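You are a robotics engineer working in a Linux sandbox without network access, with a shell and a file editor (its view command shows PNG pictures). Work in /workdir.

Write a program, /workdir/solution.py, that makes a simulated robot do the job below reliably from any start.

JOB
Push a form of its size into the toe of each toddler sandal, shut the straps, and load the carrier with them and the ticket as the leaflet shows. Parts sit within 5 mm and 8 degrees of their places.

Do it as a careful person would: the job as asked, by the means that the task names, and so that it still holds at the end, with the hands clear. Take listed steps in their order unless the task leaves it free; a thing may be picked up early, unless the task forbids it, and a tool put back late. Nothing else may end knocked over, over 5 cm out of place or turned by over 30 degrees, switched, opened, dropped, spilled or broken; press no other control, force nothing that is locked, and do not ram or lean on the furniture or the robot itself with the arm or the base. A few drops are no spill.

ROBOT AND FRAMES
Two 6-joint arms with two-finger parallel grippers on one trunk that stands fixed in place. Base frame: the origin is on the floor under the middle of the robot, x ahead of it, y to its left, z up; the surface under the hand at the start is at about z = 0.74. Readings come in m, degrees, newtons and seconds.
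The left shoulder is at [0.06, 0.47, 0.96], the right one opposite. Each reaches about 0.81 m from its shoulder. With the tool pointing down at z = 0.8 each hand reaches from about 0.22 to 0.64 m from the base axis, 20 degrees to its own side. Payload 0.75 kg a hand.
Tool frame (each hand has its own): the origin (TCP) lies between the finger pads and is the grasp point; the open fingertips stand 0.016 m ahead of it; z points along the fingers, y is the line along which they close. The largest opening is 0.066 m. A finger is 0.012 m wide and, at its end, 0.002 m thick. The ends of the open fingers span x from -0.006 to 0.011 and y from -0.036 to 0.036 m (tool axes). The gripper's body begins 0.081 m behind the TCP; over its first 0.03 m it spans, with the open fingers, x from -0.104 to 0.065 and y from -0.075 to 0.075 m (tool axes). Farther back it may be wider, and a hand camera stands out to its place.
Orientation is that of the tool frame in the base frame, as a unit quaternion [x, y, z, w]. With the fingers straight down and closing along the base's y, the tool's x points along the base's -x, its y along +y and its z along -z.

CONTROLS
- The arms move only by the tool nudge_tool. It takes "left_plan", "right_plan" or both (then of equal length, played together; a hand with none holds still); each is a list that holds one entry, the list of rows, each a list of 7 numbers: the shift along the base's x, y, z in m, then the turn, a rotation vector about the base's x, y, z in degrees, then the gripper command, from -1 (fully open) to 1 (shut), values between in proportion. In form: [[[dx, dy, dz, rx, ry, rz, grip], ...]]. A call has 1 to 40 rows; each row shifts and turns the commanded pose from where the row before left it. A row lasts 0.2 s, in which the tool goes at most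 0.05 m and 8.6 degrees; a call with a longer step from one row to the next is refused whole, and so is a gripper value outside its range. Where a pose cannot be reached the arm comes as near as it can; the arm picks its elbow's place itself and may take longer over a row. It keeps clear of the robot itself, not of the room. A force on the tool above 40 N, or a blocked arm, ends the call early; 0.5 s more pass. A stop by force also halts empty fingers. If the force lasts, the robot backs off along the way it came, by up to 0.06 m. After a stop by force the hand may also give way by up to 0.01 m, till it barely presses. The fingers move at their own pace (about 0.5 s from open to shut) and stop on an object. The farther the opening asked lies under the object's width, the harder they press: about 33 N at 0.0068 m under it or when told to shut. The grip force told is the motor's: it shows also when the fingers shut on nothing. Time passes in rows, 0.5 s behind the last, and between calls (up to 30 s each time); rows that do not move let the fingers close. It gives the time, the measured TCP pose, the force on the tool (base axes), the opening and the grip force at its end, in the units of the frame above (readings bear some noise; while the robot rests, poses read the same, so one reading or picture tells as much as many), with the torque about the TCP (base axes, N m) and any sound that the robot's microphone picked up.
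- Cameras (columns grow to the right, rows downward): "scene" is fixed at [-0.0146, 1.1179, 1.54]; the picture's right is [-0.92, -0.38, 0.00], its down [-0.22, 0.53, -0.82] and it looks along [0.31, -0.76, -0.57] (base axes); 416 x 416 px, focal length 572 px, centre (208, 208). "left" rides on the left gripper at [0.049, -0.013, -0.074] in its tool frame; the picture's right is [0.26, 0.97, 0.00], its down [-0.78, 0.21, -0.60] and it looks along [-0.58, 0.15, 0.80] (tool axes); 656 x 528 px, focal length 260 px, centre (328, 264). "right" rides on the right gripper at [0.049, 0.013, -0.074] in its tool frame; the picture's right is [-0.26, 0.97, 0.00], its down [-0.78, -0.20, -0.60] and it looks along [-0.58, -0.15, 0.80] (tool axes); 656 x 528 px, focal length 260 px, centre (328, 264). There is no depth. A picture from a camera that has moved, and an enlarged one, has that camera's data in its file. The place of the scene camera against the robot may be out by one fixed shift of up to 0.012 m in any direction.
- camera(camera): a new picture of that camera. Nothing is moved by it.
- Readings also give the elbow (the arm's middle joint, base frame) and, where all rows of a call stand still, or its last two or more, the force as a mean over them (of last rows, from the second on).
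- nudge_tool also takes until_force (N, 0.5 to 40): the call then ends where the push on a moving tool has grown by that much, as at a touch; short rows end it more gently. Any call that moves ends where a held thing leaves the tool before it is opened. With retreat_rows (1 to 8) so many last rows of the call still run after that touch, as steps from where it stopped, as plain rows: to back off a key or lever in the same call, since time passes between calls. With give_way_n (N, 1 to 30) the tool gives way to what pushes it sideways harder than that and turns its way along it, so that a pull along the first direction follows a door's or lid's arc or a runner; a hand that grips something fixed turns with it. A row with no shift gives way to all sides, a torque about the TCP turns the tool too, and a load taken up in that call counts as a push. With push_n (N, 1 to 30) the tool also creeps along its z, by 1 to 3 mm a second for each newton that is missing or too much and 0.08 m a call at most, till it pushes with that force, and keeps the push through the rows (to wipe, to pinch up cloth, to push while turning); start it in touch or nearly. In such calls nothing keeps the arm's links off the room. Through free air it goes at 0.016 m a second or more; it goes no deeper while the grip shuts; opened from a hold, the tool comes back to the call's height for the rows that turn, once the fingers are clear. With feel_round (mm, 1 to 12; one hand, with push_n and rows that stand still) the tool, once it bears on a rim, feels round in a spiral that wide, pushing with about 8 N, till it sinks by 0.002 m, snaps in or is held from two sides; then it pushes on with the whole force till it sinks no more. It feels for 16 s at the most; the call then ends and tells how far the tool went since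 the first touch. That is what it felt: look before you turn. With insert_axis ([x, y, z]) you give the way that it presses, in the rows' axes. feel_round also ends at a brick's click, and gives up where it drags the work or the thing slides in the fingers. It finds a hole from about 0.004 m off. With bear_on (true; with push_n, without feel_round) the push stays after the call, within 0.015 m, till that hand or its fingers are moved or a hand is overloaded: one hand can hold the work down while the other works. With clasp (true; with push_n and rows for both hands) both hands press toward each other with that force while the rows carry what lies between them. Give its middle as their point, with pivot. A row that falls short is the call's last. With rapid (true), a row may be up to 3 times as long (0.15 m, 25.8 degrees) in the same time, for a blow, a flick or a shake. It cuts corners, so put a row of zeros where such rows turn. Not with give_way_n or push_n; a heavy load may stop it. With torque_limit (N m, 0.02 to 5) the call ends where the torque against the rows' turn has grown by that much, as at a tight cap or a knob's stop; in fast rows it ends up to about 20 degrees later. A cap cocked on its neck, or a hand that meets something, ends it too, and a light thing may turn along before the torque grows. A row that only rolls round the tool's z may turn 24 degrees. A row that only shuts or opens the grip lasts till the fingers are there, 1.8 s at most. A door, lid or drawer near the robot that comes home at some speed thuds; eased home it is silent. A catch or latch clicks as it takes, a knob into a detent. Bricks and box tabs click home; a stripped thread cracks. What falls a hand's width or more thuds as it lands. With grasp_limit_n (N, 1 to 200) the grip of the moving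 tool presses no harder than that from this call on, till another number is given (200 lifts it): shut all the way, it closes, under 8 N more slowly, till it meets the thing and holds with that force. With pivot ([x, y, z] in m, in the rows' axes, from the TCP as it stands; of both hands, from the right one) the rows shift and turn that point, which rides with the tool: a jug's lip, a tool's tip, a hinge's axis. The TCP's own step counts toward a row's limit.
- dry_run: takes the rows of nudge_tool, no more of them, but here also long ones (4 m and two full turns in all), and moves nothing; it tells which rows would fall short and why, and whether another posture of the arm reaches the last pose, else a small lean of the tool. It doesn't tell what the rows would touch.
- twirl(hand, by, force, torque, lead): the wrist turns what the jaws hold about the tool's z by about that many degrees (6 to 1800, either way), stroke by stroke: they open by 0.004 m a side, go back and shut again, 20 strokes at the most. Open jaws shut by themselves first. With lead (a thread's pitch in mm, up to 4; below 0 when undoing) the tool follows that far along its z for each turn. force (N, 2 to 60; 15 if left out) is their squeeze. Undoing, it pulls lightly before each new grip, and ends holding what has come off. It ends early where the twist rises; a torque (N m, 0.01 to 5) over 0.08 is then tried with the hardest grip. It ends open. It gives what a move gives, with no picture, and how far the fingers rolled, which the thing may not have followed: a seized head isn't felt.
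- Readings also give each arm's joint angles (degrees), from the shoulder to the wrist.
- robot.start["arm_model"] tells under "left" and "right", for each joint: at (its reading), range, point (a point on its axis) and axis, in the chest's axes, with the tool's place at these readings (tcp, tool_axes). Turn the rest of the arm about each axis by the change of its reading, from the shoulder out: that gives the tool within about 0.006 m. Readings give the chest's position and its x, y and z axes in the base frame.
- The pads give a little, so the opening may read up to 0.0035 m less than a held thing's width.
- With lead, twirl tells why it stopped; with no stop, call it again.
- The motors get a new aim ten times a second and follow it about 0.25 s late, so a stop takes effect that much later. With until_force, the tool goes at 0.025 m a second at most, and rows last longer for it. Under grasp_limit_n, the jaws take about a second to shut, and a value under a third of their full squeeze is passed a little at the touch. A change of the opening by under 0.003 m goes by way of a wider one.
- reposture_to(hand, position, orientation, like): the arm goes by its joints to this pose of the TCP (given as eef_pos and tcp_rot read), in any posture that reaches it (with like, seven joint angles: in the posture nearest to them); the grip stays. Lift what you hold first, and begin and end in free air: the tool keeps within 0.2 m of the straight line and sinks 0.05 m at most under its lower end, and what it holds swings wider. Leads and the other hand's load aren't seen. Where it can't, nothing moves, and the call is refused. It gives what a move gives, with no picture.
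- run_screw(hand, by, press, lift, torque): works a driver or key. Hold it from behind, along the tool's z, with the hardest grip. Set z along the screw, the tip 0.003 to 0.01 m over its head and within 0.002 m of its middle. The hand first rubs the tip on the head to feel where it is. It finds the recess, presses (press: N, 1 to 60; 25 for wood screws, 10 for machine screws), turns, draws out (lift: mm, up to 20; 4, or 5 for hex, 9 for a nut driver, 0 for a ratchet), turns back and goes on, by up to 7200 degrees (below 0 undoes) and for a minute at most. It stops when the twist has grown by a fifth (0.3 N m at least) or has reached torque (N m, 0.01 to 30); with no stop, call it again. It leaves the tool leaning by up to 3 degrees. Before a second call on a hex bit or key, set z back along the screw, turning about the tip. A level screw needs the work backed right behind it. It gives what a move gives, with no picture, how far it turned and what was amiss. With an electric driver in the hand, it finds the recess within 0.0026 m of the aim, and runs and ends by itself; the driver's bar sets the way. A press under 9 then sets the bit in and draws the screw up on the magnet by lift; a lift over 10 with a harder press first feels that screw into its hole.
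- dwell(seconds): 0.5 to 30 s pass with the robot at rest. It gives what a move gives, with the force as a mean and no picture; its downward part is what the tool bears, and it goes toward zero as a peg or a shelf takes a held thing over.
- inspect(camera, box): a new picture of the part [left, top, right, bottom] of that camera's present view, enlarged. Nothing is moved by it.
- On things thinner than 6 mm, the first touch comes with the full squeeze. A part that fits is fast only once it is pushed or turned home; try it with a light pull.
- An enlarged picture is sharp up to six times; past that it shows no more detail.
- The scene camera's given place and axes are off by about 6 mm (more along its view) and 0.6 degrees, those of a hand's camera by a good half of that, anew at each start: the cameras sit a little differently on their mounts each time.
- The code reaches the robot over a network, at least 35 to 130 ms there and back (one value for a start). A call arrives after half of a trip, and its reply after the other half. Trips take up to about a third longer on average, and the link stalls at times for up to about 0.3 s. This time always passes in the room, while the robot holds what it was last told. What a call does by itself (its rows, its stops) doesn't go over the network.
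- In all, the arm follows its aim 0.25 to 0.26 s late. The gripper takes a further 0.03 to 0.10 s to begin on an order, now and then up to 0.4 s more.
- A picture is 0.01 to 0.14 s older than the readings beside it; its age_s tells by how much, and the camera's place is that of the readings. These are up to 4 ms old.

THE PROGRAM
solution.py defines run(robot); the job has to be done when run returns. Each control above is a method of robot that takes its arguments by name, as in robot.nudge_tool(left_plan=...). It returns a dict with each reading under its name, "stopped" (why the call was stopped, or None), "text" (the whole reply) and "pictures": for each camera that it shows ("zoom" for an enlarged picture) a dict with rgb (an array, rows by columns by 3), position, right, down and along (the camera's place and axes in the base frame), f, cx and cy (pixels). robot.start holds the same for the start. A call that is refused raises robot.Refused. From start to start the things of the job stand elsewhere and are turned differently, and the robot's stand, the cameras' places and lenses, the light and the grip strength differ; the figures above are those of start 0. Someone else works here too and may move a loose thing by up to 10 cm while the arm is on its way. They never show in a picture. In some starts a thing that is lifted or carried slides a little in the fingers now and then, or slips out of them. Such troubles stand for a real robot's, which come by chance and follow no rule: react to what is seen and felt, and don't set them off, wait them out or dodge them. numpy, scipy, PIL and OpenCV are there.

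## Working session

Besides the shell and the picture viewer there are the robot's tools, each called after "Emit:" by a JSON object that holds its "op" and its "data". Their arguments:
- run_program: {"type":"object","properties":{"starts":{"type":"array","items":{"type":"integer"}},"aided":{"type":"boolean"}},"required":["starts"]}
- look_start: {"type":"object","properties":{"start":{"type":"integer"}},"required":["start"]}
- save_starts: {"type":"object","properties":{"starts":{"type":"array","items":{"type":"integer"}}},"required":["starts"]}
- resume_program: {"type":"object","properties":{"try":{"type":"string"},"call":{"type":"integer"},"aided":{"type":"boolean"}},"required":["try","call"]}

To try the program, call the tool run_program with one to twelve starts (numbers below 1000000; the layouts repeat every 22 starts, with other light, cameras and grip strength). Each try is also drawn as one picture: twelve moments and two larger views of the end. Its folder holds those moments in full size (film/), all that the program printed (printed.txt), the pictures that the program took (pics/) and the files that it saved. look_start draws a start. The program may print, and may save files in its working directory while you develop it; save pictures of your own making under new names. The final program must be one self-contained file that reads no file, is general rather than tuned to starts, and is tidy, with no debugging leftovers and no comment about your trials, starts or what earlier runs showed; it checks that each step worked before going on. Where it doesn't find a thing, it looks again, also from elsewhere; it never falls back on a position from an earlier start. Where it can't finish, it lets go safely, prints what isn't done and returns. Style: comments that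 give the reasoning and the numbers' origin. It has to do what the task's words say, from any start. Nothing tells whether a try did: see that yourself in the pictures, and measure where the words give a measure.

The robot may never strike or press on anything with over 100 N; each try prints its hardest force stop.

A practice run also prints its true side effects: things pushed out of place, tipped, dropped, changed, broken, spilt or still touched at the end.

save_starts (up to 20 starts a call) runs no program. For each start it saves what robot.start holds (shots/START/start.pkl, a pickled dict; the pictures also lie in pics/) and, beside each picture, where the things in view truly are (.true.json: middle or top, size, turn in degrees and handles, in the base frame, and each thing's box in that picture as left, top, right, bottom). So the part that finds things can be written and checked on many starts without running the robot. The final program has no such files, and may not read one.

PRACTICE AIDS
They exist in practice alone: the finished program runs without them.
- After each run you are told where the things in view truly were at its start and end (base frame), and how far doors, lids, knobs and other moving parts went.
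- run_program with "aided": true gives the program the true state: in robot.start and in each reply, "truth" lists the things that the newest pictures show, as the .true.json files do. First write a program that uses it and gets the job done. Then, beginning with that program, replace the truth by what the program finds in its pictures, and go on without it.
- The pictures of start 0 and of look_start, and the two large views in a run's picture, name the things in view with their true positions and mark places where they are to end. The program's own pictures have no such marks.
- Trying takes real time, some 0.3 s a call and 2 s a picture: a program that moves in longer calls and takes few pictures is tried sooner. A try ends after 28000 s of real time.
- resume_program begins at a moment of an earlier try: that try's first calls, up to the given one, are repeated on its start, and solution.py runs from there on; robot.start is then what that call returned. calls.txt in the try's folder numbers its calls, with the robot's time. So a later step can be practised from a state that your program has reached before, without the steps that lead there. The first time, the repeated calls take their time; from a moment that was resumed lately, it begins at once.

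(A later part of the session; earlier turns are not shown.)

View /workdir/tmp/m.png

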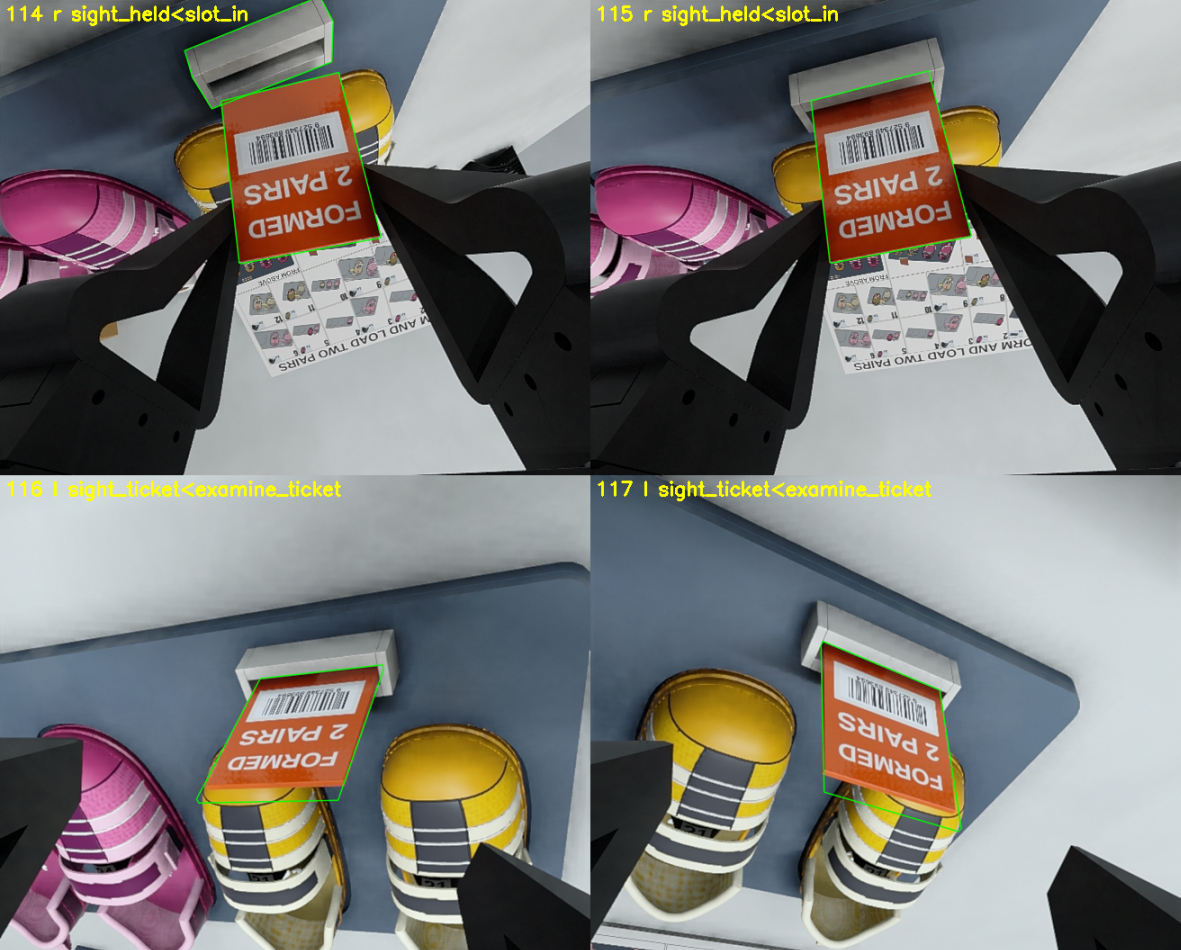

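```bash
cd /workdir && for d in runs/04[0-9]_* runs/05[0-9]_*; do [ -f $d/trace.txt ] || continue; awk -v d=${d#runs/} '/ pick /&&!/sight/{p=$0; sub(/.* pick /,"",p); c=""} /carry/{c=$0; sub(/.*carry/,"",c); sub(/cpu.*/,"",c)} /STOP.*left the tool/{r=$0; sub(/.*row /,"",r); sub(/ .*/,"",r); print d, $1, substr(p,1,60), "row",r, c} /FAIL.*between the fingers/{print d,$1,"NOTBETWEEN",substr(p,1,60),c}' $d/trace.txt; done | sed 's/  */ /g' | cut -c1-190; echo; grep -c " pick " runs/05[0-9]_*/trace.txt | head -30
```

```text
040_start0 113/ left form 24 (-4.0 0.0 17.8 | y180.0 p20.0 r180.0) row 5 
040_start0 126/ left form 24 (-4.0 0.0 17.8 | y180.0 p20.0 r180.0) row 12 
040_start0 162/ left form 21 (-7.4 0.0 17.8 | y-0.0 p20.0 r180.0) row 25 
041_start2 99/ right form 24 (-4.0 0.0 17.8 | y180.0 p20.0 r180.0) row 16 
041_start2 136/ right form 21 (-7.4 0.0 17.8 | y-0.0 p20.0 r180.0) row 6 
041_start6 116/ left form 24 (-8.0 0.0 17.8 | y-0.0 p20.0 r180.0) row 6 
041_start7 96/ left form 24 (-8.0 0.0 17.8 | y-0.0 p20.0 r180.0) row 8 
041_start7 119/ right form 24 (-4.0 0.0 17.8 | y180.0 p20.0 r180.0) row 6 
041_start7 155/ right form 21 (-3.3 0.0 17.8 | y180.0 p20.0 r180.0) row 6 
042_start0 83/ left form 24 (-4.0 0.0 18.8 | y180.0 p20.0 r180.0) row 4 
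042_start0 205/ left form 24 (-8.0 0.0 17.0 | y180.0 p0.0 r180.0) row 4 
043_start0 65/ left form 24 (-8.0 0.0 17.5 | y-0.0 p0.0 r180.0) row 11 
043_start0 81/ left form 24 (-3.0 0.0 19.3 | y180.0 p20.0 r180.0) row 22 
043_start0 101/ left form 24 (-8.0 0.0 17.5 | y-0.0 p0.0 r180.0) row 4 
043_start0 113/ left form 24 (-3.0 0.0 19.3 | y180.0 p20.0 r180.0) row 6 
043_start0 167/ left form 24 (-8.0 0.0 17.5 | y-0.0 p0.0 r180.0) row 6 
043_start0 184/ left form 24 (-8.0 0.0 17.5 | y-0.0 p0.0 r180.0) row 11 
043_start0 221/ left form 24 (-8.0 0.0 17.5 | y-0.0 p0.0 r180.0) row 5 
043_start0 291/ left form 24 (-8.0 0.0 17.5 | y-0.0 p0.0 r180.0) row 6 
043_start0 303/ left form 24 (-8.0 0.0 17.5 | y-0.0 p0.0 r180.0) row 6 
043_start0 339/ left form 24 (-8.0 0.0 17.5 | y-0.0 p0.0 r180.0) row 17 
043_start0 411/ left form 24 (-8.0 0.0 17.5 | y-0.0 p0.0 r180.0) row 6 
043_start2 66/ right form 21 (-7.4 0.0 17.5 | y-0.0 p0.0 r180.0) row 13 
043_start2 77/ right form 21 (-7.4 0.0 17.5 | y-0.0 p0.0 r180.0) row 4 
043_start2 90/ right form 21 (-7.4 0.0 17.5 | y-0.0 p0.0 r180.0) row 5 
043_start2 103/ right form 21 (-7.4 0.0 17.5 | y-0.0 p0.0 r180.0) row 4 
043_start2 115/ right form 21 (-7.4 0.0 17.5 | y-0.0 p0.0 r180.0) row 4 
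043_start2 130/ right form 21 (-7.4 0.0 17.5 | y-0.0 p0.0 r180.0) row 5 
043_start2 142/ right form 21 (-7.4 0.0 17.5 | y-0.0 p0.0 r180.0) row 4 
043_start2 156/ right form 21 (-7.4 0.0 17.5 | y-0.0 p0.0 r180.0) row 4 
043_start2 168/ right form 21 (-7.4 0.0 17.5 | y-0.0 p0.0 r180.0) row 4 
043_start45 65/ left form 24 (-4.0 0.0 17.5 | y180.0 p0.0 r180.0) row 8 
043_start45 97/ left form 24 (-4.0 0.0 17.5 | y180.0 p0.0 r180.0) row 6 
043_start45 165/ left form 24 (-4.0 0.0 17.5 | y180.0 p0.0 r180.0) row 6 
043_start45 183/ left form 24 (-4.0 0.0 17.5 | y180.0 p0.0 r180.0) row 6 
043_start45 219/ left form 24 (-8.0 0.0 17.5 | y-0.0 p0.0 r180.0) row 5 
043_start45 233/ left form 24 (-3.0 0.0 19.3 | y180.0 p20.0 r180.0) row 6 
043_start45 281/ left form 24 (-4.0 0.0 17.5 | y180.0 p0.0 r180.0) row 6 
043_start45 294/ left form 24 (-4.0 0.0 17.5 | y180.0 p0.0 r180.0) row 6 
043_start45 310/ left form 24 (-3.0 0.0 19.3 | y180.0 p20.0 r180.0) row 34 
043_start45 327/ left form 24 (-8.0 0.0 17.5 | y-0.0 p0.0 r180.0) row 13 
043_start45 405/ left form 24 (-8.0 0.0 17.5 | y-0.0 p0.0 r180.0) row 13 
043_start50 61/ right form 21 (-3.4 0.0 17.5 | y180.0 p0.0 r180.0) row 4 
043_start50 92/ right form 21 (-3.4 0.0 17.5 | y180.0 p0.0 r180.0) row 4 
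043_start50 115/ right form 21 (-2.4 0.0 19.3 | y180.0 p20.0 r180.0) row 12 
043_start50 165/ right form 21 (-3.4 0.0 17.5 | y180.0 p0.0 r180.0) row 6 
043_start50 182/ right form 21 (-3.4 0.0 17.5 | y180.0 p0.0 r180.0) row 4 
043_start50 217/ right form 21 (-3.4 0.0 17.5 | y180.0 p0.0 r180.0) row 4 
043_start50 275/ right form 21 (3.8 0.0 19.3 | y180.0 p20.0 r180.0) row 19 
043_start50 286/ right form 21 (-3.4 0.0 17.5 | y180.0 p0.0 r180.0) row 6 
043_start50 299/ right form 21 (-3.4 0.0 17.5 | y180.0 p0.0 r180.0) row 4 
043_start50 316/ right form 21 (-2.4 0.0 19.3 | y180.0 p20.0 r180.0) row 11 
043_start50 333/ right form 21 (-7.4 0.0 17.5 | y-0.0 p0.0 r180.0) row 38 
043_start50 349/ right form 21 (-2.4 0.0 19.3 | y180.0 p20.0 r180.0) row 23 
043_start50 387/ right form 21 (3.8 0.0 19.3 | y180.0 p20.0 r180.0) row 8 
043_start50 398/ right form 21 (-3.4 0.0 17.5 | y180.0 p0.0 r180.0) row 5 
043_start53 70/ right form 21 (-2.4 0.0 19.3 | y180.0 p20.0 r180.0) row 23 
043_start53 82/ right form 21 (-7.4 0.0 17.5 | y-0.0 p0.0 r180.0) row 4 
043_start53 155/ right form 21 (-7.4 0.0 17.5 | y-0.0 p0.0 r180.0) row 6 
043_start53 173/ right form 21 (-7.4 0.0 17.5 | y-0.0 p0.0 r180.0) row 7 
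043_start53 209/ right form 21 (-7.4 0.0 17.5 | y-0.0 p0.0 r180.0) row 1 
043_start53 278/ right form 21 (-3.4 0.0 17.5 | y180.0 p0.0 r180.0) row 6 
043_start53 296/ right form 21 (-3.4 0.0 17.5 | y180.0 p0.0 r180.0) row 5 
043_start53 326/ right form 21 (-3.4 0.0 17.5 | y180.0 p0.0 r180.0) row 4 
043_start53 345/ right form 21 (-2.4 0.0 19.3 | y180.0 p20.0 r180.0) row 8 
043_start53 362/ right form 21 (-8.7 0.0 19.3 | y180.0 p20.0 r180.0) row 8 
043_start53 392/ right form 21 (-3.4 0.0 17.5 | y180.0 p0.0 r180.0) row 6 
043_start55 62/ right form 21 (-7.4 0.0 17.5 | y-0.0 p0.0 r180.0) row 4 
043_start55 82/ right form 21 (-7.4 0.0 17.5 | y-0.0 p0.0 r180.0) row 8 
043_start55 133/ right form 21 (-7.4 0.0 17.5 | y-0.0 p0.0 r180.0) row 6 
043_start55 149/ right form 21 (-7.4 0.0 17.5 | y-0.0 p0.0 r180.0) row 23 
043_start55 167/ right form 21 (-7.4 0.0 17.5 | y-0.0 p0.0 r180.0) row 7 
043_start55 237/ right form 21 (-7.4 0.0 17.5 | y-0.0 p0.0 r180.0) row 6 
043_start55 250/ right form 21 (-7.4 0.0 17.5 | y-0.0 p0.0 r180.0) row 4 
043_start55 284/ right form 21 (-7.4 0.0 17.5 | y-0.0 p0.0 r180.0) row 4 
043_start55 297/ right form 21 (-7.4 0.0 17.5 | y-0.0 p0.0 r180.0) row 6 
043_start57 60/ left form 24 (-4.0 0.0 17.5 | y180.0 p0.0 r180.0) row 4 
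043_start57 78/ left form 24 (-3.0 0.0 19.3 | y180.0 p20.0 r180.0) row 16 
043_start57 168/ left form 24 (-8.0 0.0 17.5 | y-0.0 p0.0 r180.0) row 6 
043_start57 181/ left form 24 (-8.0 0.0 17.5 | y-0.0 p0.0 r180.0) row 4 
043_start57 220/ left form 24 (-8.0 0.0 17.5 | y-0.0 p0.0 r180.0) row 10 
043_start57 291/ left form 24 (-8.0 0.0 17.5 | y-0.0 p0.0 r180.0) row 6 
043_start57 304/ left form 24 (-4.0 0.0 17.5 | y180.0 p0.0 r180.0) row 4 
043_start57 338/ left form 24 (-8.0 0.0 17.5 | y-0.0 p0.0 r180.0) row 4 
043_start57 375/ left form 24 (-10.0 0.0 19.3 | y180.0 p20.0 r180.0) row 9 
043_start57 391/ left form 24 (4.0 0.0 19.3 | y180.0 p20.0 r180.0) row 7 
043_start7 62/ left form 24 (-4.0 0.0 17.5 | y180.0 p0.0 r180.0) row 4 
043_start7 100/ left form 24 (-4.0 0.0 17.5 | y180.0 p0.0 r180.0) row 15 
043_start7 153/ left form 24 (4.0 0.0 19.3 | y180.0 p20.0 r180.0) row 16 
043_start7 164/ left form 24 (-8.0 0.0 17.5 | y-0.0 p0.0 r180.0) row 6 
043_start7 182/ left form 24 (-8.0 0.0 17.5 | y-0.0 p0.0 r180.0) row 27 
043_start7 201/ left form 24 (-8.0 0.0 17.5 | y-0.0 p0.0 r180.0) row 6 
043_start7 237/ left form 24 (-8.0 0.0 17.5 | y-0.0 p0.0 r180.0) row 20 
043_start7 302/ left form 24 (-8.0 0.0 17.5 | y-0.0 p0.0 r180.0) row 33 
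043_start7 360/ left form 24 (-0.0 0.0 19.3 | y-0.0 p20.0 r180.0) row 8 
043_start7 373/ left form 24 (-8.0 0.0 17.5 | y-0.0 p0.0 r180.0) row 28 
044_start0 100/ left form 24 (-4.5 0.0 18.8 | y180.0 p12.0 r180.0) row 9 
044_start0 160/ left form 24 (-4.5 0.0 18.8 | y180.0 p12.0 r180.0) row 6 
044_start50 107/ right form 21 (-3.6 0.0 18.8 | y180.0 p12.0 r180.0) row 6 
044_start50 190/ right form 21 (-4.2 0.0 19.3 | y180.0 p20.0 r180.0) row 18 
044_start50 268/ right form 21 (-3.6 0.0 18.8 | y180.0 p12.0 r180.0) row 28 
044_start53 67/ right form 21 (-4.2 0.0 19.3 | y180.0 p20.0 r180.0) row 6 
044_start53 83/ right form 21 (-3.6 0.0 18.8 | y180.0 p12.0 r180.0) row 30 
044_start53 139/ right form 21 (-11.0 0.0 18.7 | y180.0 p42.0 r180.0) row 28 
044_start53 357/ right form 21 (-3.6 0.0 18.8 | y180.0 p12.0 r180.0) row 6 
044_start53 392/ right form 21 (-4.2 0.0 19.3 | y180.0 p20.0 r180.0) row 32 
045_start0 98/ right form 21 (-5.1 0.0 19.3 | y180.0 p20.0 r180.0) row 4 
045_start0 186/ right form 21 (-5.1 0.0 19.3 | y180.0 p20.0 r180.0) row 31 
045_start0 199/ right form 21 (-5.1 -2.5 23.0 | y177.1 p19.8 r171.5) row 6 
045_start0 216/ right form 21 (-12.3 0.0 19.3 | y180.0 p20.0 r180.0) row 15 
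045_start0 236/ right form 21 (-5.1 0.0 19.3 | y180.0 p20.0 r180.0) row 29 
045_start0 268/ right form 21 (-5.1 0.0 19.3 | y180.0 p20.0 r180.0) row 6 
045_start0 304/ right form 21 (-5.1 0.0 16.8 | y180.0 p20.0 r180.0) row 13 
045_start0 394/ right form 21 (-5.1 -2.5 23.0 | y177.1 p19.8 r171.5) row 4 
045_start0 457/ right form 21 (-5.1 0.0 19.3 | y180.0 p20.0 r180.0) row 6 
045_start0 493/ right form 21 (-5.1 0.0 16.8 | y180.0 p20.0 r180.0) row 20 
045_start0 506/ right form 21 (-5.1 0.0 23.8 | y180.0 p20.0 r180.0) row 2 
045_start0 572/ right form 21 (-5.1 -2.5 23.0 | y177.1 p19.8 r171.5) row 6 
045_start0 585/ right form 21 (-6.9 0.0 19.3 | y180.0 p20.0 r180.0) row 12 
045_start0 599/ right form 21 (-12.3 0.0 19.3 | y180.0 p20.0 r180.0) row 17 
045_start0 612/ right form 21 (-5.1 0.0 19.3 | y180.0 p20.0 r180.0) row 6 
045_start0 631/ right form 21 (-5.1 0.0 19.3 | y180.0 p20.0 r180.0) row 6 
045_start0 644/ right form 21 (-5.1 0.0 19.3 | y180.0 p20.0 r180.0) row 6 
045_start0 681/ right form 21 (-5.1 0.0 16.8 | y180.0 p20.0 r180.0) row 24 
045_start0 694/ right form 21 (-6.9 0.0 19.3 | y180.0 p20.0 r180.0) row 6 
045_start0 710/ right form 21 (-6.9 0.0 19.3 | y180.0 p20.0 r180.0) row 14 
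045_start0 730/ right form 21 (-5.1 0.0 23.8 | y180.0 p20.0 r180.0) row 4 
045_start0 747/ right form 21 (-5.1 0.0 19.3 | y180.0 p20.0 r180.0) row 15 
045_start0 793/ right form 21 (-5.1 -2.5 23.0 | y177.1 p19.8 r171.5) row 5 
045_start0 965/101 right form 21 (-5.1 -2.5 23.0 | y177.1 p19.8 r171.5) row 5 
045_start0 1010/104 right form 21 (-5.1 0.0 19.3 | y180.0 p20.0 r180.0) row 40 
045_start0 1020/106 right form 21 (-5.1 0.0 19.3 | y180.0 p20.0 r180.0) row 6 
045_start0 1036/108 left form 21 (-10.7 0.0 17.9 | y-0.0 p-20.0 r180.0) row 6 
045_start0 1070/111 left form 21 (-6.9 0.0 19.3 | y180.0 p20.0 r180.0) row 6 
045_start0 1122/115 left form 21 (-5.1 0.0 23.8 | y180.0 p20.0 r180.0) row 32 
045_start0 1203/122 left form 21 (-5.1 -2.5 23.0 | y177.1 p19.8 r171.5) row 5 
045_start0 1270/126 left form 21 (-5.1 0.0 19.3 | y180.0 p20.0 r180.0) row 6 
045_start0 1345/131 left form 21 (-5.1 0.0 19.3 | y180.0 p20.0 r180.0) row 9 
045_start0 1378/134 left form 21 (-5.1 0.0 19.3 | y180.0 p20.0 r180.0) row 31 
045_start0 1414/137 left form 21 (-12.3 0.0 19.3 | y180.0 p20.0 r180.0) row 9 
045_start0 1428/139 left form 21 (-5.1 0.0 19.3 | y180.0 p20.0 r180.0) row 8 
045_start0 1440/141 left form 21 (-5.1 0.0 19.3 | y180.0 p20.0 r180.0) row 6 
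045_start0 1457/143 left form 21 (-5.1 0.0 19.3 | y180.0 p20.0 r180.0) row 25 
045_start50 85/ right form 24 (-6.0 0.0 19.3 | y180.0 p20.0 r180.0) row 31 
045_start50 115/ right form 24 (-6.0 0.0 16.8 | y180.0 p20.0 r180.0) row 26 
045_start50 174/ right form 24 (-6.0 0.0 19.3 | y180.0 p20.0 r180.0) row 19 
045_start50 190/ right form 24 (-6.0 0.0 19.3 | y180.0 p20.0 r180.0) row 19 
045_start50 204/ right form 24 (-6.0 -2.5 23.0 | y177.1 p19.8 r171.5) row 5 
045_start50 219/ right form 24 (-8.0 0.0 19.3 | y180.0 p20.0 r180.0) row 4 
045_start50 233/ right form 24 (-14.0 0.0 19.3 | y180.0 p20.0 r180.0) row 31 
045_start50 246/ right form 24 (-6.0 0.0 19.3 | y180.0 p20.0 r180.0) row 6 
045_start50 262/ right form 24 (-6.0 0.0 19.3 | y180.0 p20.0 r180.0) row 6 
045_start50 279/ right form 24 (-6.0 0.0 19.3 | y180.0 p20.0 r180.0) row 15 
045_start50 293/ right form 24 (-6.0 0.0 16.8 | y180.0 p20.0 r180.0) row 9 
045_start50 328/ right form 24 (-6.0 0.0 23.8 | y180.0 p20.0 r180.0) row 24 
045_start50 436/ right form 24 (-6.0 0.0 19.3 | y180.0 p20.0 r180.0) row 3 
045_start50 446/ right form 24 (-6.0 0.0 19.3 | y180.0 p20.0 r180.0) row 6 
045_start50 502/ right form 24 (-6.0 0.0 23.8 | y180.0 p20.0 r180.0) row 4 
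045_start50 515/ right form 24 (-6.0 0.0 19.3 | y180.0 p20.0 r180.0) row 2 
045_start50 539/ right form 24 (-6.0 -2.5 23.0 | y177.1 p19.8 r171.5) row 4 
045_start50 605/ left form 24 (-6.0 0.0 23.8 | y180.0 p20.0 r180.0) row 30 
045_start50 639/ left form 24 (-6.0 0.0 19.3 | y180.0 p20.0 r180.0) row 18 
045_start50 666/ left form 24 (-6.0 -2.5 23.0 | y177.1 p19.8 r171.5) row 5 
045_start50 728/ left form 24 (-6.0 0.0 19.3 | y180.0 p20.0 r180.0) row 6 
045_start50 745/ left form 24 (-6.0 0.0 19.3 | y180.0 p20.0 r180.0) row 31 
045_start50 776/ left form 24 (-6.0 0.0 16.8 | y180.0 p20.0 r180.0) row 31 
045_start50 807/ left form 24 (-6.0 0.0 19.3 | y180.0 p20.0 r180.0) row 6 
045_start50 852/ left form 24 (-6.0 -2.5 23.0 | y177.1 p19.8 r171.5) row 5 
045_start50 885/ left form 24 (-6.0 0.0 19.3 | y180.0 p20.0 r180.0) row 34 
045_start50 957/103 left form 24 (-6.0 0.0 16.8 | y180.0 p20.0 r180.0) row 18 
045_start50 972/105 left form 24 (-6.0 0.0 23.8 | y180.0 p20.0 r180.0) row 7 
045_start50 999/108 left form 24 (-6.0 0.0 19.3 | y180.0 p20.0 r180.0) row 27 
045_start50 1039/111 left form 24 (-6.0 0.0 19.3 | y180.0 p20.0 r180.0) row 22 
045_start50 1051/113 left form 24 (-6.0 -2.5 23.0 | y177.1 p19.8 r171.5) row 4 
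045_start50 1068/115 left form 24 (-14.0 0.0 19.3 | y180.0 p20.0 r180.0) row 19 
045_start50 1087/117 left form 24 (-6.0 0.0 19.3 | y180.0 p20.0 r180.0) row 19 
045_start50 1100/119 left form 24 (-6.0 0.0 19.3 | y180.0 p20.0 r180.0) row 6 
045_start50 1120/121 left form 21 (-5.1 0.0 23.8 | y180.0 p20.0 r180.0) row 13 
045_start50 1131/123 left form 21 (-5.4 0.0 19.0 | y180.0 p15.0 r180.0) row 37 
045_start50 1216/134 right form 21 (-6.9 0.0 19.3 | y180.0 p20.0 r180.0) row 4 
045_start50 1281/140 right form 21 (-5.1 -2.5 23.0 | y177.1 p19.8 r171.5) row 4 
045_start50 1329/144 right form 21 (-5.1 -2.5 23.0 | y177.1 p19.8 r171.5) row 4 
045_start53 171/ right form 24 (-6.0 -2.5 23.0 | y177.1 p19.8 r171.5) row 5 
045_start53 242/ right form 24 (-6.0 0.0 19.3 | y180.0 p20.0 r180.0) row 30 
045_start53 274/ right form 24 (-6.0 0.0 19.3 | y180.0 p20.0 r180.0) row 32 
045_start53 371/ right form 24 (-6.0 -2.5 23.0 | y177.1 p19.8 r171.5) row 5 
045_start53 437/ right form 24 (-6.0 0.0 19.3 | y180.0 p20.0 r180.0) row 17 
045_start53 468/ right form 24 (-6.0 0.0 16.8 | y180.0 p20.0 r180.0) row 31 
045_start53 551/ right form 24 (-6.0 -2.5 23.0 | y177.1 p19.8 r171.5) row 5 
045_start53 610/ right form 24 (-6.0 0.0 19.3 | y180.0 p20.0 r180.0) row 6 
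045_start53 662/ right form 24 (-6.0 0.0 23.8 | y180.0 p20.0 r180.0) row 13 
045_start53 680/ right form 24 (-6.0 0.0 19.3 | y180.0 p20.0 r180.0) row 11 
045_start53 724/ right form 24 (-6.0 -2.5 23.0 | y177.1 p19.8 r171.5) row 5 
045_start53 786/ right form 24 (-6.0 0.0 19.3 | y180.0 p20.0 r180.0) row 6 
045_start53 803/ right form 24 (-6.0 0.0 19.3 | y180.0 p20.0 r180.0) row 6 
045_start53 819/ right form 24 (-6.0 0.0 16.8 | y180.0 p20.0 r180.0) row 16 
045_start53 899/ right form 24 (-6.0 -2.5 23.0 | y177.1 p19.8 r171.5) row 5 
045_start53 916/ right form 24 (-14.0 0.0 19.3 | y180.0 p20.0 r180.0) row 8 
045_start53 948/ right form 24 (-6.0 0.0 19.3 | y180.0 p20.0 r180.0) row 28 
045_start53 973/ right form 24 (-6.0 0.0 19.3 | y180.0 p20.0 r180.0) row 6 
045_start53 1028/ right form 24 (-6.0 0.0 23.8 | y180.0 p20.0 r180.0) row 21 
045_start53 1076/ right form 24 (-6.0 0.0 19.3 | y180.0 p20.0 r180.0) row 12 
045_start53 1088/ right form 24 (-6.0 -2.5 23.0 | y177.1 p19.8 r171.5) row 5 
045_start53 1123/102 right form 24 (-6.0 0.0 19.3 | y180.0 p20.0 r180.0) row 40 
045_start53 1172/106 right form 24 (-6.0 0.0 16.8 | y180.0 p20.0 r180.0) row 33 
045_start53 1188/108 right form 24 (-6.0 0.0 23.8 | y180.0 p20.0 r180.0) row 13 
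045_start53 1200/110 right form 24 (-6.0 -2.5 23.0 | y177.1 p19.8 r171.5) row 4 
045_start53 1257/114 left form 24 (-6.0 0.0 19.3 | y180.0 p20.0 r180.0) row 29 
045_start53 1281/118 left form 24 (-6.0 0.0 19.3 | y180.0 p20.0 r180.0) row 6 
045_start53 1292/120 left form 24 (-6.0 -2.5 23.0 | y177.1 p19.8 r171.5) row 5 
045_start53 1310/122 left form 24 (-14.0 0.0 19.3 | y180.0 p20.0 r180.0) row 21 
045_start53 1324/124 left form 24 (-6.0 0.0 19.3 | y180.0 p20.0 r180.0) row 9 
045_start53 1336/126 left form 24 (-6.0 0.0 19.3 | y180.0 p20.0 r180.0) row 6 
046_start5 528/ right ticket (0.0 0.0 62.0 | y25.0 p45.0 r180.0) row 15 44 [44 41 37 35 35 39 44 32 34 38 42] 
046_start53 212/ right form 24 (-5.1 0.0 19.9 | y180.0 p30.0 r180.0) row 11 53 [ 32 31 31 31 32 34 90 104 103 102 101 101 103 100] 
047_start0 128/ left form 24 (-3.5 0.0 19.9 | y180.0 p25.0 r180.0) row 23 89 [ 31 55 42 30 23 20 20 25 32 41 51 56 34 89 116 115 113 112 111 111 112 116 97] 
047_start0 298/ left form 24 (-3.5 0.0 19.9 | y180.0 p25.0 r180.0) row 14 76 [ 31 41 28 19 16 18 25 36 44 47 101 127 122 119 118 118 121 125 128] 
047_start10 121/ left form 24 (-3.5 0.0 19.9 | y180.0 p25.0 r180.0) row 16 84 [ 33 55 41 30 24 22 25 31 39 49 56 20 75 116 115 114 113 112 112 113 116] 
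047_start45 194/ left form 24 (-3.5 0.0 19.9 | y180.0 p25.0 r180.0) row 2 31 [ 33 90 103 101 99 99 101 104] 
047_start50 123/ left form 24 (1.1 0.0 19.1 | y180.0 p10.0 r180.0) row 5 52 [ 22 21 19 18 18 20 48 104 104 104 103 103 104] 
047_start50 214/ right form 21 (-4.7 0.0 19.9 | y180.0 p30.0 r180.0) row 4 55 [ 20 19 20 20 76 104 109 112 114 114 113 110 107 104] 
047_start57 227/ left form 24 (-3.5 0.0 19.9 | y180.0 p25.0 r180.0) row 16 40 [104 97 90 93 103 76 20 20 22 25] 
047_start57 271/ left form 24 (-2.0 0.0 19.8 | y180.0 p20.0 r180.0) row 37 51 [ 32 30 27 28 31 20 74 128 125 122 122 126 117] 
047_start57 354/ left form 21 (-6.2 0.0 19.7 | y180.0 p35.0 r180.0) row 10 43 [20 19 18 20 56 68 67 70 76 85 95] 
047_start7 143/ left form 24 (-2.0 0.0 19.8 | y180.0 p20.0 r180.0) row 4 63 [ 21 19 15 14 15 17 20 33 88 128 124 120 119 121 126 118] 
047_start7 245/ right form 21 (-3.1 0.0 19.9 | y180.0 p25.0 r180.0) row 9 86 [33 56 45 35 28 24 23 26 32 40 49 56 20 68 70 75 79 83 86 90 93 95] 
048_start57 113/ left form 24 (-2.0 0.0 13.3 | y180.0 p20.0 r180.0) row 15 63 [32 31 32 36 32 32 32 32 32 32 32 32 34 35 23 45] 
048_start57 205/ right form 24 (-2.0 0.0 13.3 | y180.0 p20.0 r180.0) row 28 56 [32 32 33 36 32 32 32 32 32 32 32 35 23 39] 
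049_start10 116/ left form 24 (-6.0 0.0 19.8 | y-0.0 p20.0 r180.0) row 14 21 [16 16 17 18 19 19] 
049_start10 249/ NOTBETWEEN left form 24 (-2.0 0.0 19.8 | y180.0 p20.0 r180.0) 
049_start10 295/ left form 24 (-7.6 0.0 19.5 | y-0.0 p15.0 r180.0) row 22 65 [15 14 14 14 14 14 14 14 14 14 14 14 14 13 16 18 19] 
049_start12 103/ left form 24 (-2.0 0.0 19.8 | y180.0 p20.0 r180.0) row 18 32 [16 15 14 14 15 16 17 19] 
049_start12 582/103 NOTBETWEEN right ticket (0.0 0.0 69.0 | y30.0 p50.0 r180.0) 
049_start17 328/ right form 21 (-1.6 0.0 18.0 | y180.0 p0.0 r180.0) row 4 
049_start17 358/ right form 21 (-1.6 0.0 18.0 | y180.0 p0.0 r180.0) row 4 
049_start17 386/ right form 21 (-1.6 0.0 18.0 | y180.0 p0.0 r180.0) row 4 
049_start17 414/ right form 21 (-1.6 0.0 18.0 | y180.0 p0.0 r180.0) row 4 
049_start57 79/ NOTBETWEEN right sandal 24 L (-45.1 31.1 45.1 | y-165.0 p10.0 r-180.0) 
049_start57 277/ left form 24 (-2.0 0.0 19.8 | y180.0 p20.0 r180.0) row 34 39 [27 38 38 38 38 38 38 26 26 26] 
050_start7 370/ right form 21 (-2.5 -0.0 19.9 | y-0.0 p30.0 r180.0) row 25 43 [26 26 26 26 26 26 26 26 26 26 26] 
055_start10 107/ left form 24 (-3.5 0.0 19.9 | y180.0 p25.0 r180.0) row 19 28 [16 16 16 17 18 18 19] 
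055_start3 91/ right form 24 (-6.0 0.0 19.8 | y-0.0 p20.0 r180.0) row 4 
055_start3 129/ right form 24 (-6.0 0.0 19.8 | y-0.0 p20.0 r180.0) row 4 
055_start3 167/ right form 24 (-6.0 0.0 19.8 | y-0.0 p20.0 r180.0) row 4 

runs/050_start17/trace.txt:28
runs/050_start18/trace.txt:30
runs/050_start20/trace.txt:37
runs/050_start3/trace.txt:6
runs/050_start45/trace.txt:8
runs/050_start5/trace.txt:30
runs/050_start57/trace.txt:32
runs/050_start7/trace.txt:38
runs/051_start45/trace.txt:0
runs/052_start45/trace.txt:0
runs/053_start20/trace.txt:2
runs/055_start1/trace.txt:12
runs/055_start10/trace.txt:12
runs/055_start20/trace.txt:34
runs/055_start3/trace.txt:14
runs/055_start45/trace.txt:30
runs/055_start7/trace.txt:32
```

```bash
cd /workdir && cat src/p2_arm.py; sed -n 1,97p src/p4_shapes.py
```

```text
# ---------------------------------------------------------------- the arms

# Link sizes, worked out from robot.start["arm_model"]; the upper arm is cranked.
UPPER_ARM, CRANK, FOREARM, HAND = 0.30585, 11.23 * DEG, 0.3, 0.1997
JOINTS = [0, 1, 3, 4, 5, 6]         # the third of the seven readings is a dummy
# Working range of the joints: some degrees inside their stops, and away from the straight
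# elbow and the straight wrist, where small steps of the tool need large ones of the joints.
JOINT_LOW = np.array([-120, -60, 22, -150, 10, -168]) * DEG
JOINT_HIGH = np.array([120, 68, 145, 150, 120, 168]) * DEG
# Expected size of the errors that calibration solves for, in the order of Arm.errors:
# joint zeros, camera shift and turn on its mount, shift and tilt of the arm's foot.
ERROR_SIZES = np.r_[np.array([1.5, 1.5, 1.5, 4, 2, 2]) * DEG, [4 * MM] * 3, [0.4 * DEG] * 3,
                    [5 * MM] * 3, [0.4 * DEG] * 2]
# The joints are soft: they sag under the arm's weight (per N m) and stick inside a band
# (at no load, and per N m). Measured by stepping each joint to and fro in free air.
SAG = np.array([0, 0.17, 0.095, 0.65, 0.35, 0]) * DEG
STICK = np.array([0.2, 0.6, 0.57, 0.1, 0.22, 0.28]) * DEG
STICK_PER_LOAD = np.array([0, 0.085, 0, 0, 0, 0]) * DEG
SCATTER = np.repeat([0.8 * MM, 0.2 * DEG], 3)       # of the tool's pose, when all that is made up for
ROW_SHIFT, ROW_TURN = 0.049, 8.4 * DEG      # just inside what one row may do
FULL_OPENING = 0.066
# The hand behind the fingers (mm, tool axes), measured in pictures of one hand taken by the other:
# rail, camera, camera bracket, motor, wrist. Each is grown by 4 mm, since it swings more than the tips do.
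HAND_BODY = [box((x0 - 4, x1 + 4), (-y - 4, y + 4), (4 - near, -4 - far)) * MM for x0, x1, y, near, far in [
    (-30, 22, 75, 68, 90), (22, 66, 25, 62, 100), (-120, -42, 25, 92, 145), (-42, 28, 32, 90, 200), (-45, 45, 45, 160, 245)]]
# The robot keeps its hands off its own platform; dry runs put that limit at x = 0.172 and z = 0.84.
PLATFORM_FRONT, PLATFORM_TOP = 0.178, 0.848
HAND_PROBES = np.unique(np.vstack([(part[:, None] + part).reshape(-1, 3) / 2 for part in HAND_BODY[:3]]), axis=0)


class Arm:
    """One arm: calibrated kinematics, and moves that make up for sag and friction.

    Poses are true tool poses in the table's frame; joint angles are as the motors read them.
    """

    def __init__(self, robot, name):
        self.robot, self.name, self.reply = robot, name, robot.start
        self.side = 1 if name == "left" else -1
        model = robot.start["arm_model"][name]
        self.shoulder = np.add(robot.start["chest position"], model["point"][1])
        self.errors = np.zeros(len(ERROR_SIZES))
        self.joints = np.array(model["at"])[JOINTS] * DEG
        self.mount = inv(self.ideal_pose(self.joints)) @ stated_camera_pose(robot.start["pictures"][name])
        self.wanted = self.joints.copy()
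        self.command = self.ideal_pose(self.joints - SAG * self.weight_torques(self.joints))
        self.slack = np.zeros(6)            # the side of its friction band that each joint is on, -1 to 1
        self.stick = STICK.copy()
        # Covariance of the errors of the two things that are learnt on the way: command and stick.
        self.doubt = np.diag(np.r_[5 * SCATTER, [0.1 * DEG] * 6] ** 2)
        self.grip = -1.0
        self.clicks = 0                     # heard during this arm's moves
        self.whites = []                    # the table's colour in this hand's pictures

    # -- kinematics

    def links(self, q):
        """Elbow, wrist and the orientations of shoulder, forearm, wrist and tool."""
        s = -self.side
        turret = rot(2, s * q[0])
        elbow = self.shoulder + UPPER_ARM * turret @ rot(1, q[1] + CRANK)[:, 2]
        forearm = turret @ rot(1, q[1] + q[2]) @ rot(2, s * q[3])
        tool = forearm @ rot(1, q[4]) @ rot(2, s * q[5])
        return elbow, elbow + FOREARM * forearm[:, 2], turret, forearm, tool

    def ideal_pose(self, q):
        _, wrist, _, _, tool = self.links(q)
        return frame(wrist + HAND * tool[:, 2], tool)

    def ideal_joints(self, T):
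        """Inverse of ideal_pose with the elbow up, for a pose or an array of them; NaN when out of reach."""
        s = -self.side
        x, y, z = np.moveaxis(T[..., :3, 3] - HAND * T[..., :3, 2] - self.shoulder, -1, 0)
        cosine = (x * x + y * y + z * z - UPPER_ARM ** 2 - FOREARM ** 2) / (2 * UPPER_ARM * FOREARM)
        bend, azimuth = np.arccos(np.where(np.abs(cosine) <= 1, cosine, np.nan)), np.arctan2(y, x)
        upper = np.arctan2(np.hypot(x, y), z) - np.arctan2(FOREARM * np.sin(bend), UPPER_ARM + FOREARM * cosine)
        ca, sa, cp, sp = np.cos(azimuth), np.sin(azimuth), np.cos(upper + bend), np.sin(upper + bend)
        forearm = np.array([[ca * cp, sa * cp, -sp], [-sa, ca, 0 * ca], [ca * sp, sa * sp, cp]])
        M = np.einsum("ij...,...jk->ik...", forearm, T[..., :3, :3])
        return np.stack([s * azimuth, upper - CRANK, bend + CRANK, s * np.arctan2(M[1, 2], M[0, 2]),
                         np.arccos(np.clip(M[2, 2], -1, 1)), s * np.arctan2(M[2, 1], -M[2, 0])], axis=-1)

    def foot(self, errors):
        tilt = exp_rot([errors[15], errors[16], 0])
        return frame(self.shoulder + errors[12:15] - tilt @ self.shoulder, tilt)

    def tool_pose(self, q, errors=None):
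        errors = self.errors if errors is None else errors
        return self.foot(errors) @ self.ideal_pose(q + errors[:6])

    def camera_mount(self, errors=None):
        errors = self.errors if errors is None else errors
        return frame(self.mount[:3, 3] + errors[6:9], exp_rot(errors[9:12]) @ self.mount[:3, :3])

    def camera_pose(self, q, errors=None):
        return self.tool_pose(q, errors) @ self.camera_mount(errors)

    def solve(self, poses):
        """Joint readings that put the tool at the poses."""
        return self.ideal_joints(inv(self.foot(self.errors)) @ poses) - self.errors[:6]

    def margin(self, poses):
        """How far the joints are inside their working range at the poses; negative outside it.

        Near the platform, 2 mm of room count as a degree.
        """
        poses = np.asarray(poses)
        q = self.solve(poses)
        margin = np.array(np.nan_to_num(np.minimum(q - JOINT_LOW, JOINT_HIGH - q).min(axis=-1), nan=-1.0))
        near = (margin > -5 * DEG) & (poses[..., 0, 3] < PLATFORM_FRONT + 0.2)
        x, z = (poses[near][:, k, :3] @ HAND_PROBES.T + poses[near][:, k, 3:] for k in (0, 2))
        margin[near] = np.minimum(margin[near], np.maximum(x - PLATFORM_FRONT, z - PLATFORM_TOP).min(axis=1) / (2 * MM) * DEG)
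        return margin

    def weight_torques(self, q):
        """Gravity's torque on each joint, from rough link masses (the scale is absorbed in SAG)."""
        elbow, wrist, turret, forearm, tool = self.links(q)
        hand = (0.9, wrist + tool @ (-0.01, 0, 0.09))
        lower = (0.75, elbow + 0.6 * (wrist - elbow))
        upper = (0.8, self.shoulder + 0.7 * (elbow - self.shoulder))

        def about(axis, point, *loads):
            lever = sum(mass * (centre - point) for mass, centre in loads)
            return 9.81 * (axis[1] * lever[0] - axis[0] * lever[1])

        return np.array([0, about(turret[:, 1], self.shoulder, upper, lower, hand),
                         about(turret[:, 1], elbow, lower, hand), about(-self.side * forearm[:, 2], wrist, hand),
                         about(forearm[:, 1], wrist, hand), 0])

    # -- readings

    @property
    def pose(self):
        return self.tool_pose(self.joints)

    @property
    def goal(self):
        """Where the last move was meant to end."""
        return self.tool_pose(self.wanted)

    @property
    def opening(self):
        return self.reply[self.name + "_opening"]

    def take_reading(self, reply):
        self.reply = reply
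        self.clicks += any("heard" in line and "click" in line for line in reply["text"].splitlines())
        coarse = np.array(reply[self.name + "_joint angles"])[JOINTS] * DEG
        # The position is told more finely than the joint angles, so the angles are worked back from it.
        q = self.ideal_joints(frame(reply[self.name + "_eef_pos"], self.ideal_pose(coarse)[:3, :3]))
        self.joints = q if np.abs(q - coarse).max() < 1 * DEG else coarse

    # -- moves

    def send(self, commands, **options):
        """Play commanded poses, one a row, split where a row would be too long."""
        rows, last = [], self.command
        for T in commands:
            shift, turn = T[:3, 3] - last[:3, 3], log_rot(T[:3, :3] @ last[:3, :3].T)
            parts = int(max(np.linalg.norm(shift) / ROW_SHIFT, np.linalg.norm(turn) / ROW_TURN)) + 1
            rows += [[*(shift / parts).tolist(), *(turn / parts / DEG).tolist(), self.grip]] * parts
            last = T
        self.command = last
        for first in range(0, len(rows), 40):
            try:
                reply = self.robot.nudge_tool(**{self.name + "_plan": [rows[first:first + 40]]}, **options)
            except self.robot.Refused as refusal:
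                reply = dict(self.reply, stopped=str(refusal), text="")
            self.take_reading(reply)
            if reply["stopped"] or "out of reach" in reply["text"]:
                self.rebase()
                raise Failed(f"the {self.name} arm was stopped: {reply['stopped'] or 'out of reach'}")

    def rebase(self):
        """After a stop the robot holds about the pose that it reads; the next free move tells how nearly."""
        self.command = self.ideal_pose(self.joints)
        self.wanted, self.slack = self.joints.copy(), np.zeros(6)
        self.doubt[:6, :6] += np.diag((15 * SCATTER) ** 2)

    def lead(self, q):
        """The joint command that brings the joints to q: ahead by the sag and by the friction band."""
        load = self.weight_torques(q)
        return q - SAG * load + self.slack * (self.stick + STICK_PER_LOAD * np.abs(load))

    def follow(self, path, free=True, band=1.0):
        """Run through joint angles, one set a row. In free air the lag that is left over is learnt."""
        commands, last = [], self.joints
        for q in path:
            self.slack = np.clip(self.slack + (q - last) / (0.04 * DEG), -band, band)
            commands.append(self.ideal_pose(self.lead(q)))
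            last = q
        self.wanted = last
        self.send(commands + commands[-1:])
        if free:
            self.learn()

    def learn(self):
        """One step of a Kalman filter on the tool's miss, which errors of command and stick add up to."""
        wanted = self.ideal_pose(self.wanted)
        per_joint = [difference(self.ideal_pose(self.wanted + 1e-4 * step), wanted) / 1e-4 for step in np.eye(6)]
        slopes = np.c_[np.eye(6), -np.transpose(per_joint) * self.slack]
        self.doubt[:6, :6] += np.diag((0.5 * SCATTER) ** 2)
        spread = slopes @ self.doubt @ slopes.T + np.diag(SCATTER ** 2)
        miss = difference(self.ideal_pose(self.joints), wanted)
        # A miss of over three standard deviations is likelier a touch, so it counts the less the larger it is.
        spread *= max(miss @ np.linalg.solve(spread, miss) / 9, 1)
        gain = self.doubt @ slopes.T @ np.linalg.inv(spread)
        x = gain @ miss
        self.command = frame(self.command[:3, 3] + x[:3], exp_rot(x[3:6]) @ self.command[:3, :3])
        self.stick += x[6:]
        self.doubt -= gain @ slopes @ self.doubt

    def settle(self, tolerance):
        """Close in on the goal until the tool is within the tolerance; its height counts half."""
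        misses = []
        for _ in range(7):
            miss = difference(self.pose, self.goal)
            if np.linalg.norm(miss * (1, 1, 0.5, 0.05, 0.05, 0.1)) < tolerance:
                break
            # In free air a miss stays under 8 mm and does not last. Any other is a touch: pushing on would lean on something.
            misses.append(miss[:3])
            if np.linalg.norm(miss[:3]) > 0.012 or len(misses) > 2 and min(misses[-3:] @ unit(miss[:3])) > 0.0045:
                raise Failed(f"something is in the way of the {self.name} hand")
            self.follow([self.wanted], band=0.75)       # a joint that is led across its whole band overshoots

    def straight_path(self, last, poses, step):
        rows = []
        for T in poses:
            distance, angle = gap(last, T)
            count = int(max(distance / step, angle / min(8 * step, 7 * DEG))) + 1
            rows += [between(last, T, (k + 1) / count) for k in range(count)]
            last = T
        if self.margin(rows).min() < -2 * DEG:
            raise Failed(f"the {self.name} arm cannot reach along its way")
        return list(self.solve(rows))

    def move(self, *poses, step=0.02, tolerance=None, free=True):
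        """Straight lines through the poses, `step` metres a row."""
        self.follow(self.straight_path(self.goal, poses, step), free)
        if tolerance:
            self.settle(tolerance)

    def joint_path(self, start, end, step=0.035):
        """Joint angles blended from start to end, easing in and out."""
        swing = np.abs(end - start)
        count = int(max(swing @ (0.6, 0.6, 0.4, 0.15, 0.2, 0) / step, np.linalg.norm(swing[2:]) / (6.5 * DEG))) + 3
        speeds = np.minimum(np.minimum(np.arange(count), np.arange(count)[::-1]) + 1, 3)
        return [start + share * (end - start) for share in np.cumsum(speeds) / speeds.sum()]

    def swing(self, T):
        """By the joints to T; only for poses high above the table."""
        if self.margin(T) < 0:
            raise Failed(f"the {self.name} arm cannot reach its lookout")
        self.follow(self.joint_path(self.wanted, self.solve(T)))

    def set_opening(self, opening, **options):
        self.grip = float(np.clip(1 - 2 * opening / FULL_OPENING, -1, 1))
        self.send([self.command] * 3, **options)


# ---------------------------------------------------------------- shapes

# Things are modelled as unions of convex parts. The numbers (mm) were fitted to outlines in
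# calibrated close-ups of size 24; size 21 is the same shape, scaled by the ratio of the lengths.
SCALE = {24: 1.0, 21: 0.895}
FOOTBED = 12.5
BALL = unit(np.array([p for p in itertools.product((-1.0, 0.0, 1.0), repeat=3) if any(p)]))


def rounded(first, last, count, *fullness):
    """An arc of the unit circle, squared off the more the farther `fullness` is above 2."""
    angles = np.linspace(first, last, count) * DEG
    arc = np.c_[np.cos(angles), np.sin(angles)]
    return np.sign(arc) * np.abs(arc) ** (2 / np.array(fullness))


def mirrored(points):
    return np.vstack([points, points[::-1] * (1, -1, 1)])


def dome(rim, heights, arch, base):
    """Copies of an arch, stood on the points (x, half width) of a rim."""
    return np.array([(x, width * y, base + height * z) for (x, width), height in zip(rim, heights) for y, z in arch])


# The padded edge of the heel wall, from its front end to the middle of the back.
COLLAR = CubicSpline(range(-3, 4), [(-35.5, 33.4, 46.2), (-58.3, 27.2, 45.3), (-70.5, 17.8, 48.1), (-75.7, 0, 54.6),
                                    (-70.5, -17.8, 48.1), (-58.3, -27.2, 45.3), (-35.5, -33.4, 46.2)])
VAMP_EDGE = 23.6


def sandal_parts(size, foot):
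    """Sole, toe cap and three pieces of the heel wall. x points to the toe; foot is 1 for left and -1 for right."""
    rim = np.r_[rounded(0, 90, 15, 3.2, 2.7) * (61.5, 36.2), rounded(95, 180, 15, 2.7, 2.85) * (101.3, 36.2)] + (19.9, 0)
    sole = mirrored(np.vstack([at_height(rim, 0.6), at_height(rim, 13.6)]))
    cap = rounded(0, 90, 12, 3.2, 2.7)
    heights = (36.8 - 11.2 * cap[:, 0]) * cap[:, 1] ** 0.7
    toe = dome(cap * (57.2, 35.5) + (VAMP_EDGE, 0), heights, rounded(0, 180, 13, 3.65, 2.2), 13.6)
    top = COLLAR(np.linspace(-3, 3, 13))
    bottom = at_height(top * (1.113, 0.98, 1) + (4.1, 0, 0), 16.6)
    heel = [(np.r_[top[k:k + 5], bottom[k:k + 5]][:, None] + 3 * BALL).reshape(-1, 3) for k in (0, 4, 8)]
    for part in sole, toe:      # the toe is drawn toward the inner side
        part[:, 1] -= foot * 4.8 * np.clip((part[:, 0] - 19) / 62.4, 0, 1) ** 2.35
    return [part * SCALE[size] * MM for part in (sole, toe, *heel)]


# The strap is a stiff band on a hinge at the sandal's inner side; its line is given across the sandal, as it stands open.
HINGE, STRAP_OPEN, STRAP_EDGES = np.array([36.0, 21.0]), 95 * DEG, (-2.0, 19.5)
STRAP_LINE = np.array([(36, 21), (52, 21), (68, 27), (79, 42), (82, 58), (77, 75), (62, 88), (45, 89)])
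STRAP_TAB = (42, 97)


def strap_points(size, foot, angle, line=STRAP_LINE):
    """Points of the strap's middle line, with the strap open by this angle."""
    across = (line - HINGE) @ rot(2, STRAP_OPEN - angle)[:2, :2].T + HINGE
    return np.c_[np.full(len(line), np.mean(STRAP_EDGES)), across * (-foot, 1)] * SCALE[size] * MM


def strap_parts(size, foot, angle):
    line = strap_points(size, foot, angle)
    edges = box(np.subtract(STRAP_EDGES, np.mean(STRAP_EDGES)) * SCALE[size], (-1, 1), (-1, 1)) * MM
    return [(line[k:k + 2, None] + edges).reshape(-1, 3) for k in range(len(line) - 1)]


FORM_HALF_LENGTH, FORM_HEIGHT, FORM_FOOT = 37.5, 34.5, 20.4     # its rim ends FORM_FOOT behind its middle
FORM_HOME = 40      # where its middle is in the sandal once its nose has met the end of the toe


def strips(shell, width):
    """A shell, given as arches one behind the other, cut lengthwise into convex parts."""
    return [shell[:, k:k + width + 1].reshape(-1, 3) for k in range(0, shell.shape[1] - 1, width)]


def form_shell(size):
    """x points to the form's nose; its open rear, 2.4 mm thick, leans back to the lip."""
    nose = rounded(0, 90, 12, 2.2)
    arch = np.array([(1, 0), (0.61, 0.65), (0.48, 0.85), (0.31, 0.96), (0, 1)])
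    arch = np.r_[arch, arch[-2::-1] * (-1, 1)]
    front = dome(nose * (43.5, 25.6) - (6, 0), (29.4 - 6.6 * nose[:, 0]) * nose[:, 1] ** 0.62, arch, 0)
    rear = np.c_[-FORM_FOOT - (FORM_HALF_LENGTH - FORM_FOOT) * arch[:, 1], arch * (25.6, FORM_HEIGHT)]
    return np.vstack([front, rear * (1, 0.91, 0.93), rear]).reshape(-1, len(arch), 3) * SCALE[size] * MM


FORM_LABEL = np.array([(x, y, z - 0.022 * y * y) for x, z in [(-36.3, 34.5), (-26.6, 33)] for y in (-8, -4, 0, 4, 8)])


# A finger's cross-section (mm, tool axes) by the height above the TCP, measured in side views:
# height, least x, greatest x, inner face and outer face from half the opening.
FINGER = np.array([(-16, -4, 8, 0, 2), (0, -10, 11, 1.4, 8.5), (20, -19, 16, 3, 19.5), (30, -23, 19, 4, 25),
                   (45, -30, 27, 5, 27), (70, -30, 27, 5, 27)], float)


def finger_parts(opening):
    points = np.vstack([box((x0, x1), (inner, outer), [-h]) for h, x0, x1, inner, outer in FINGER]) * MM
    return [(points + (0, opening / 2, 0)) * (1, side, 1) for side in (1, -1)]
```

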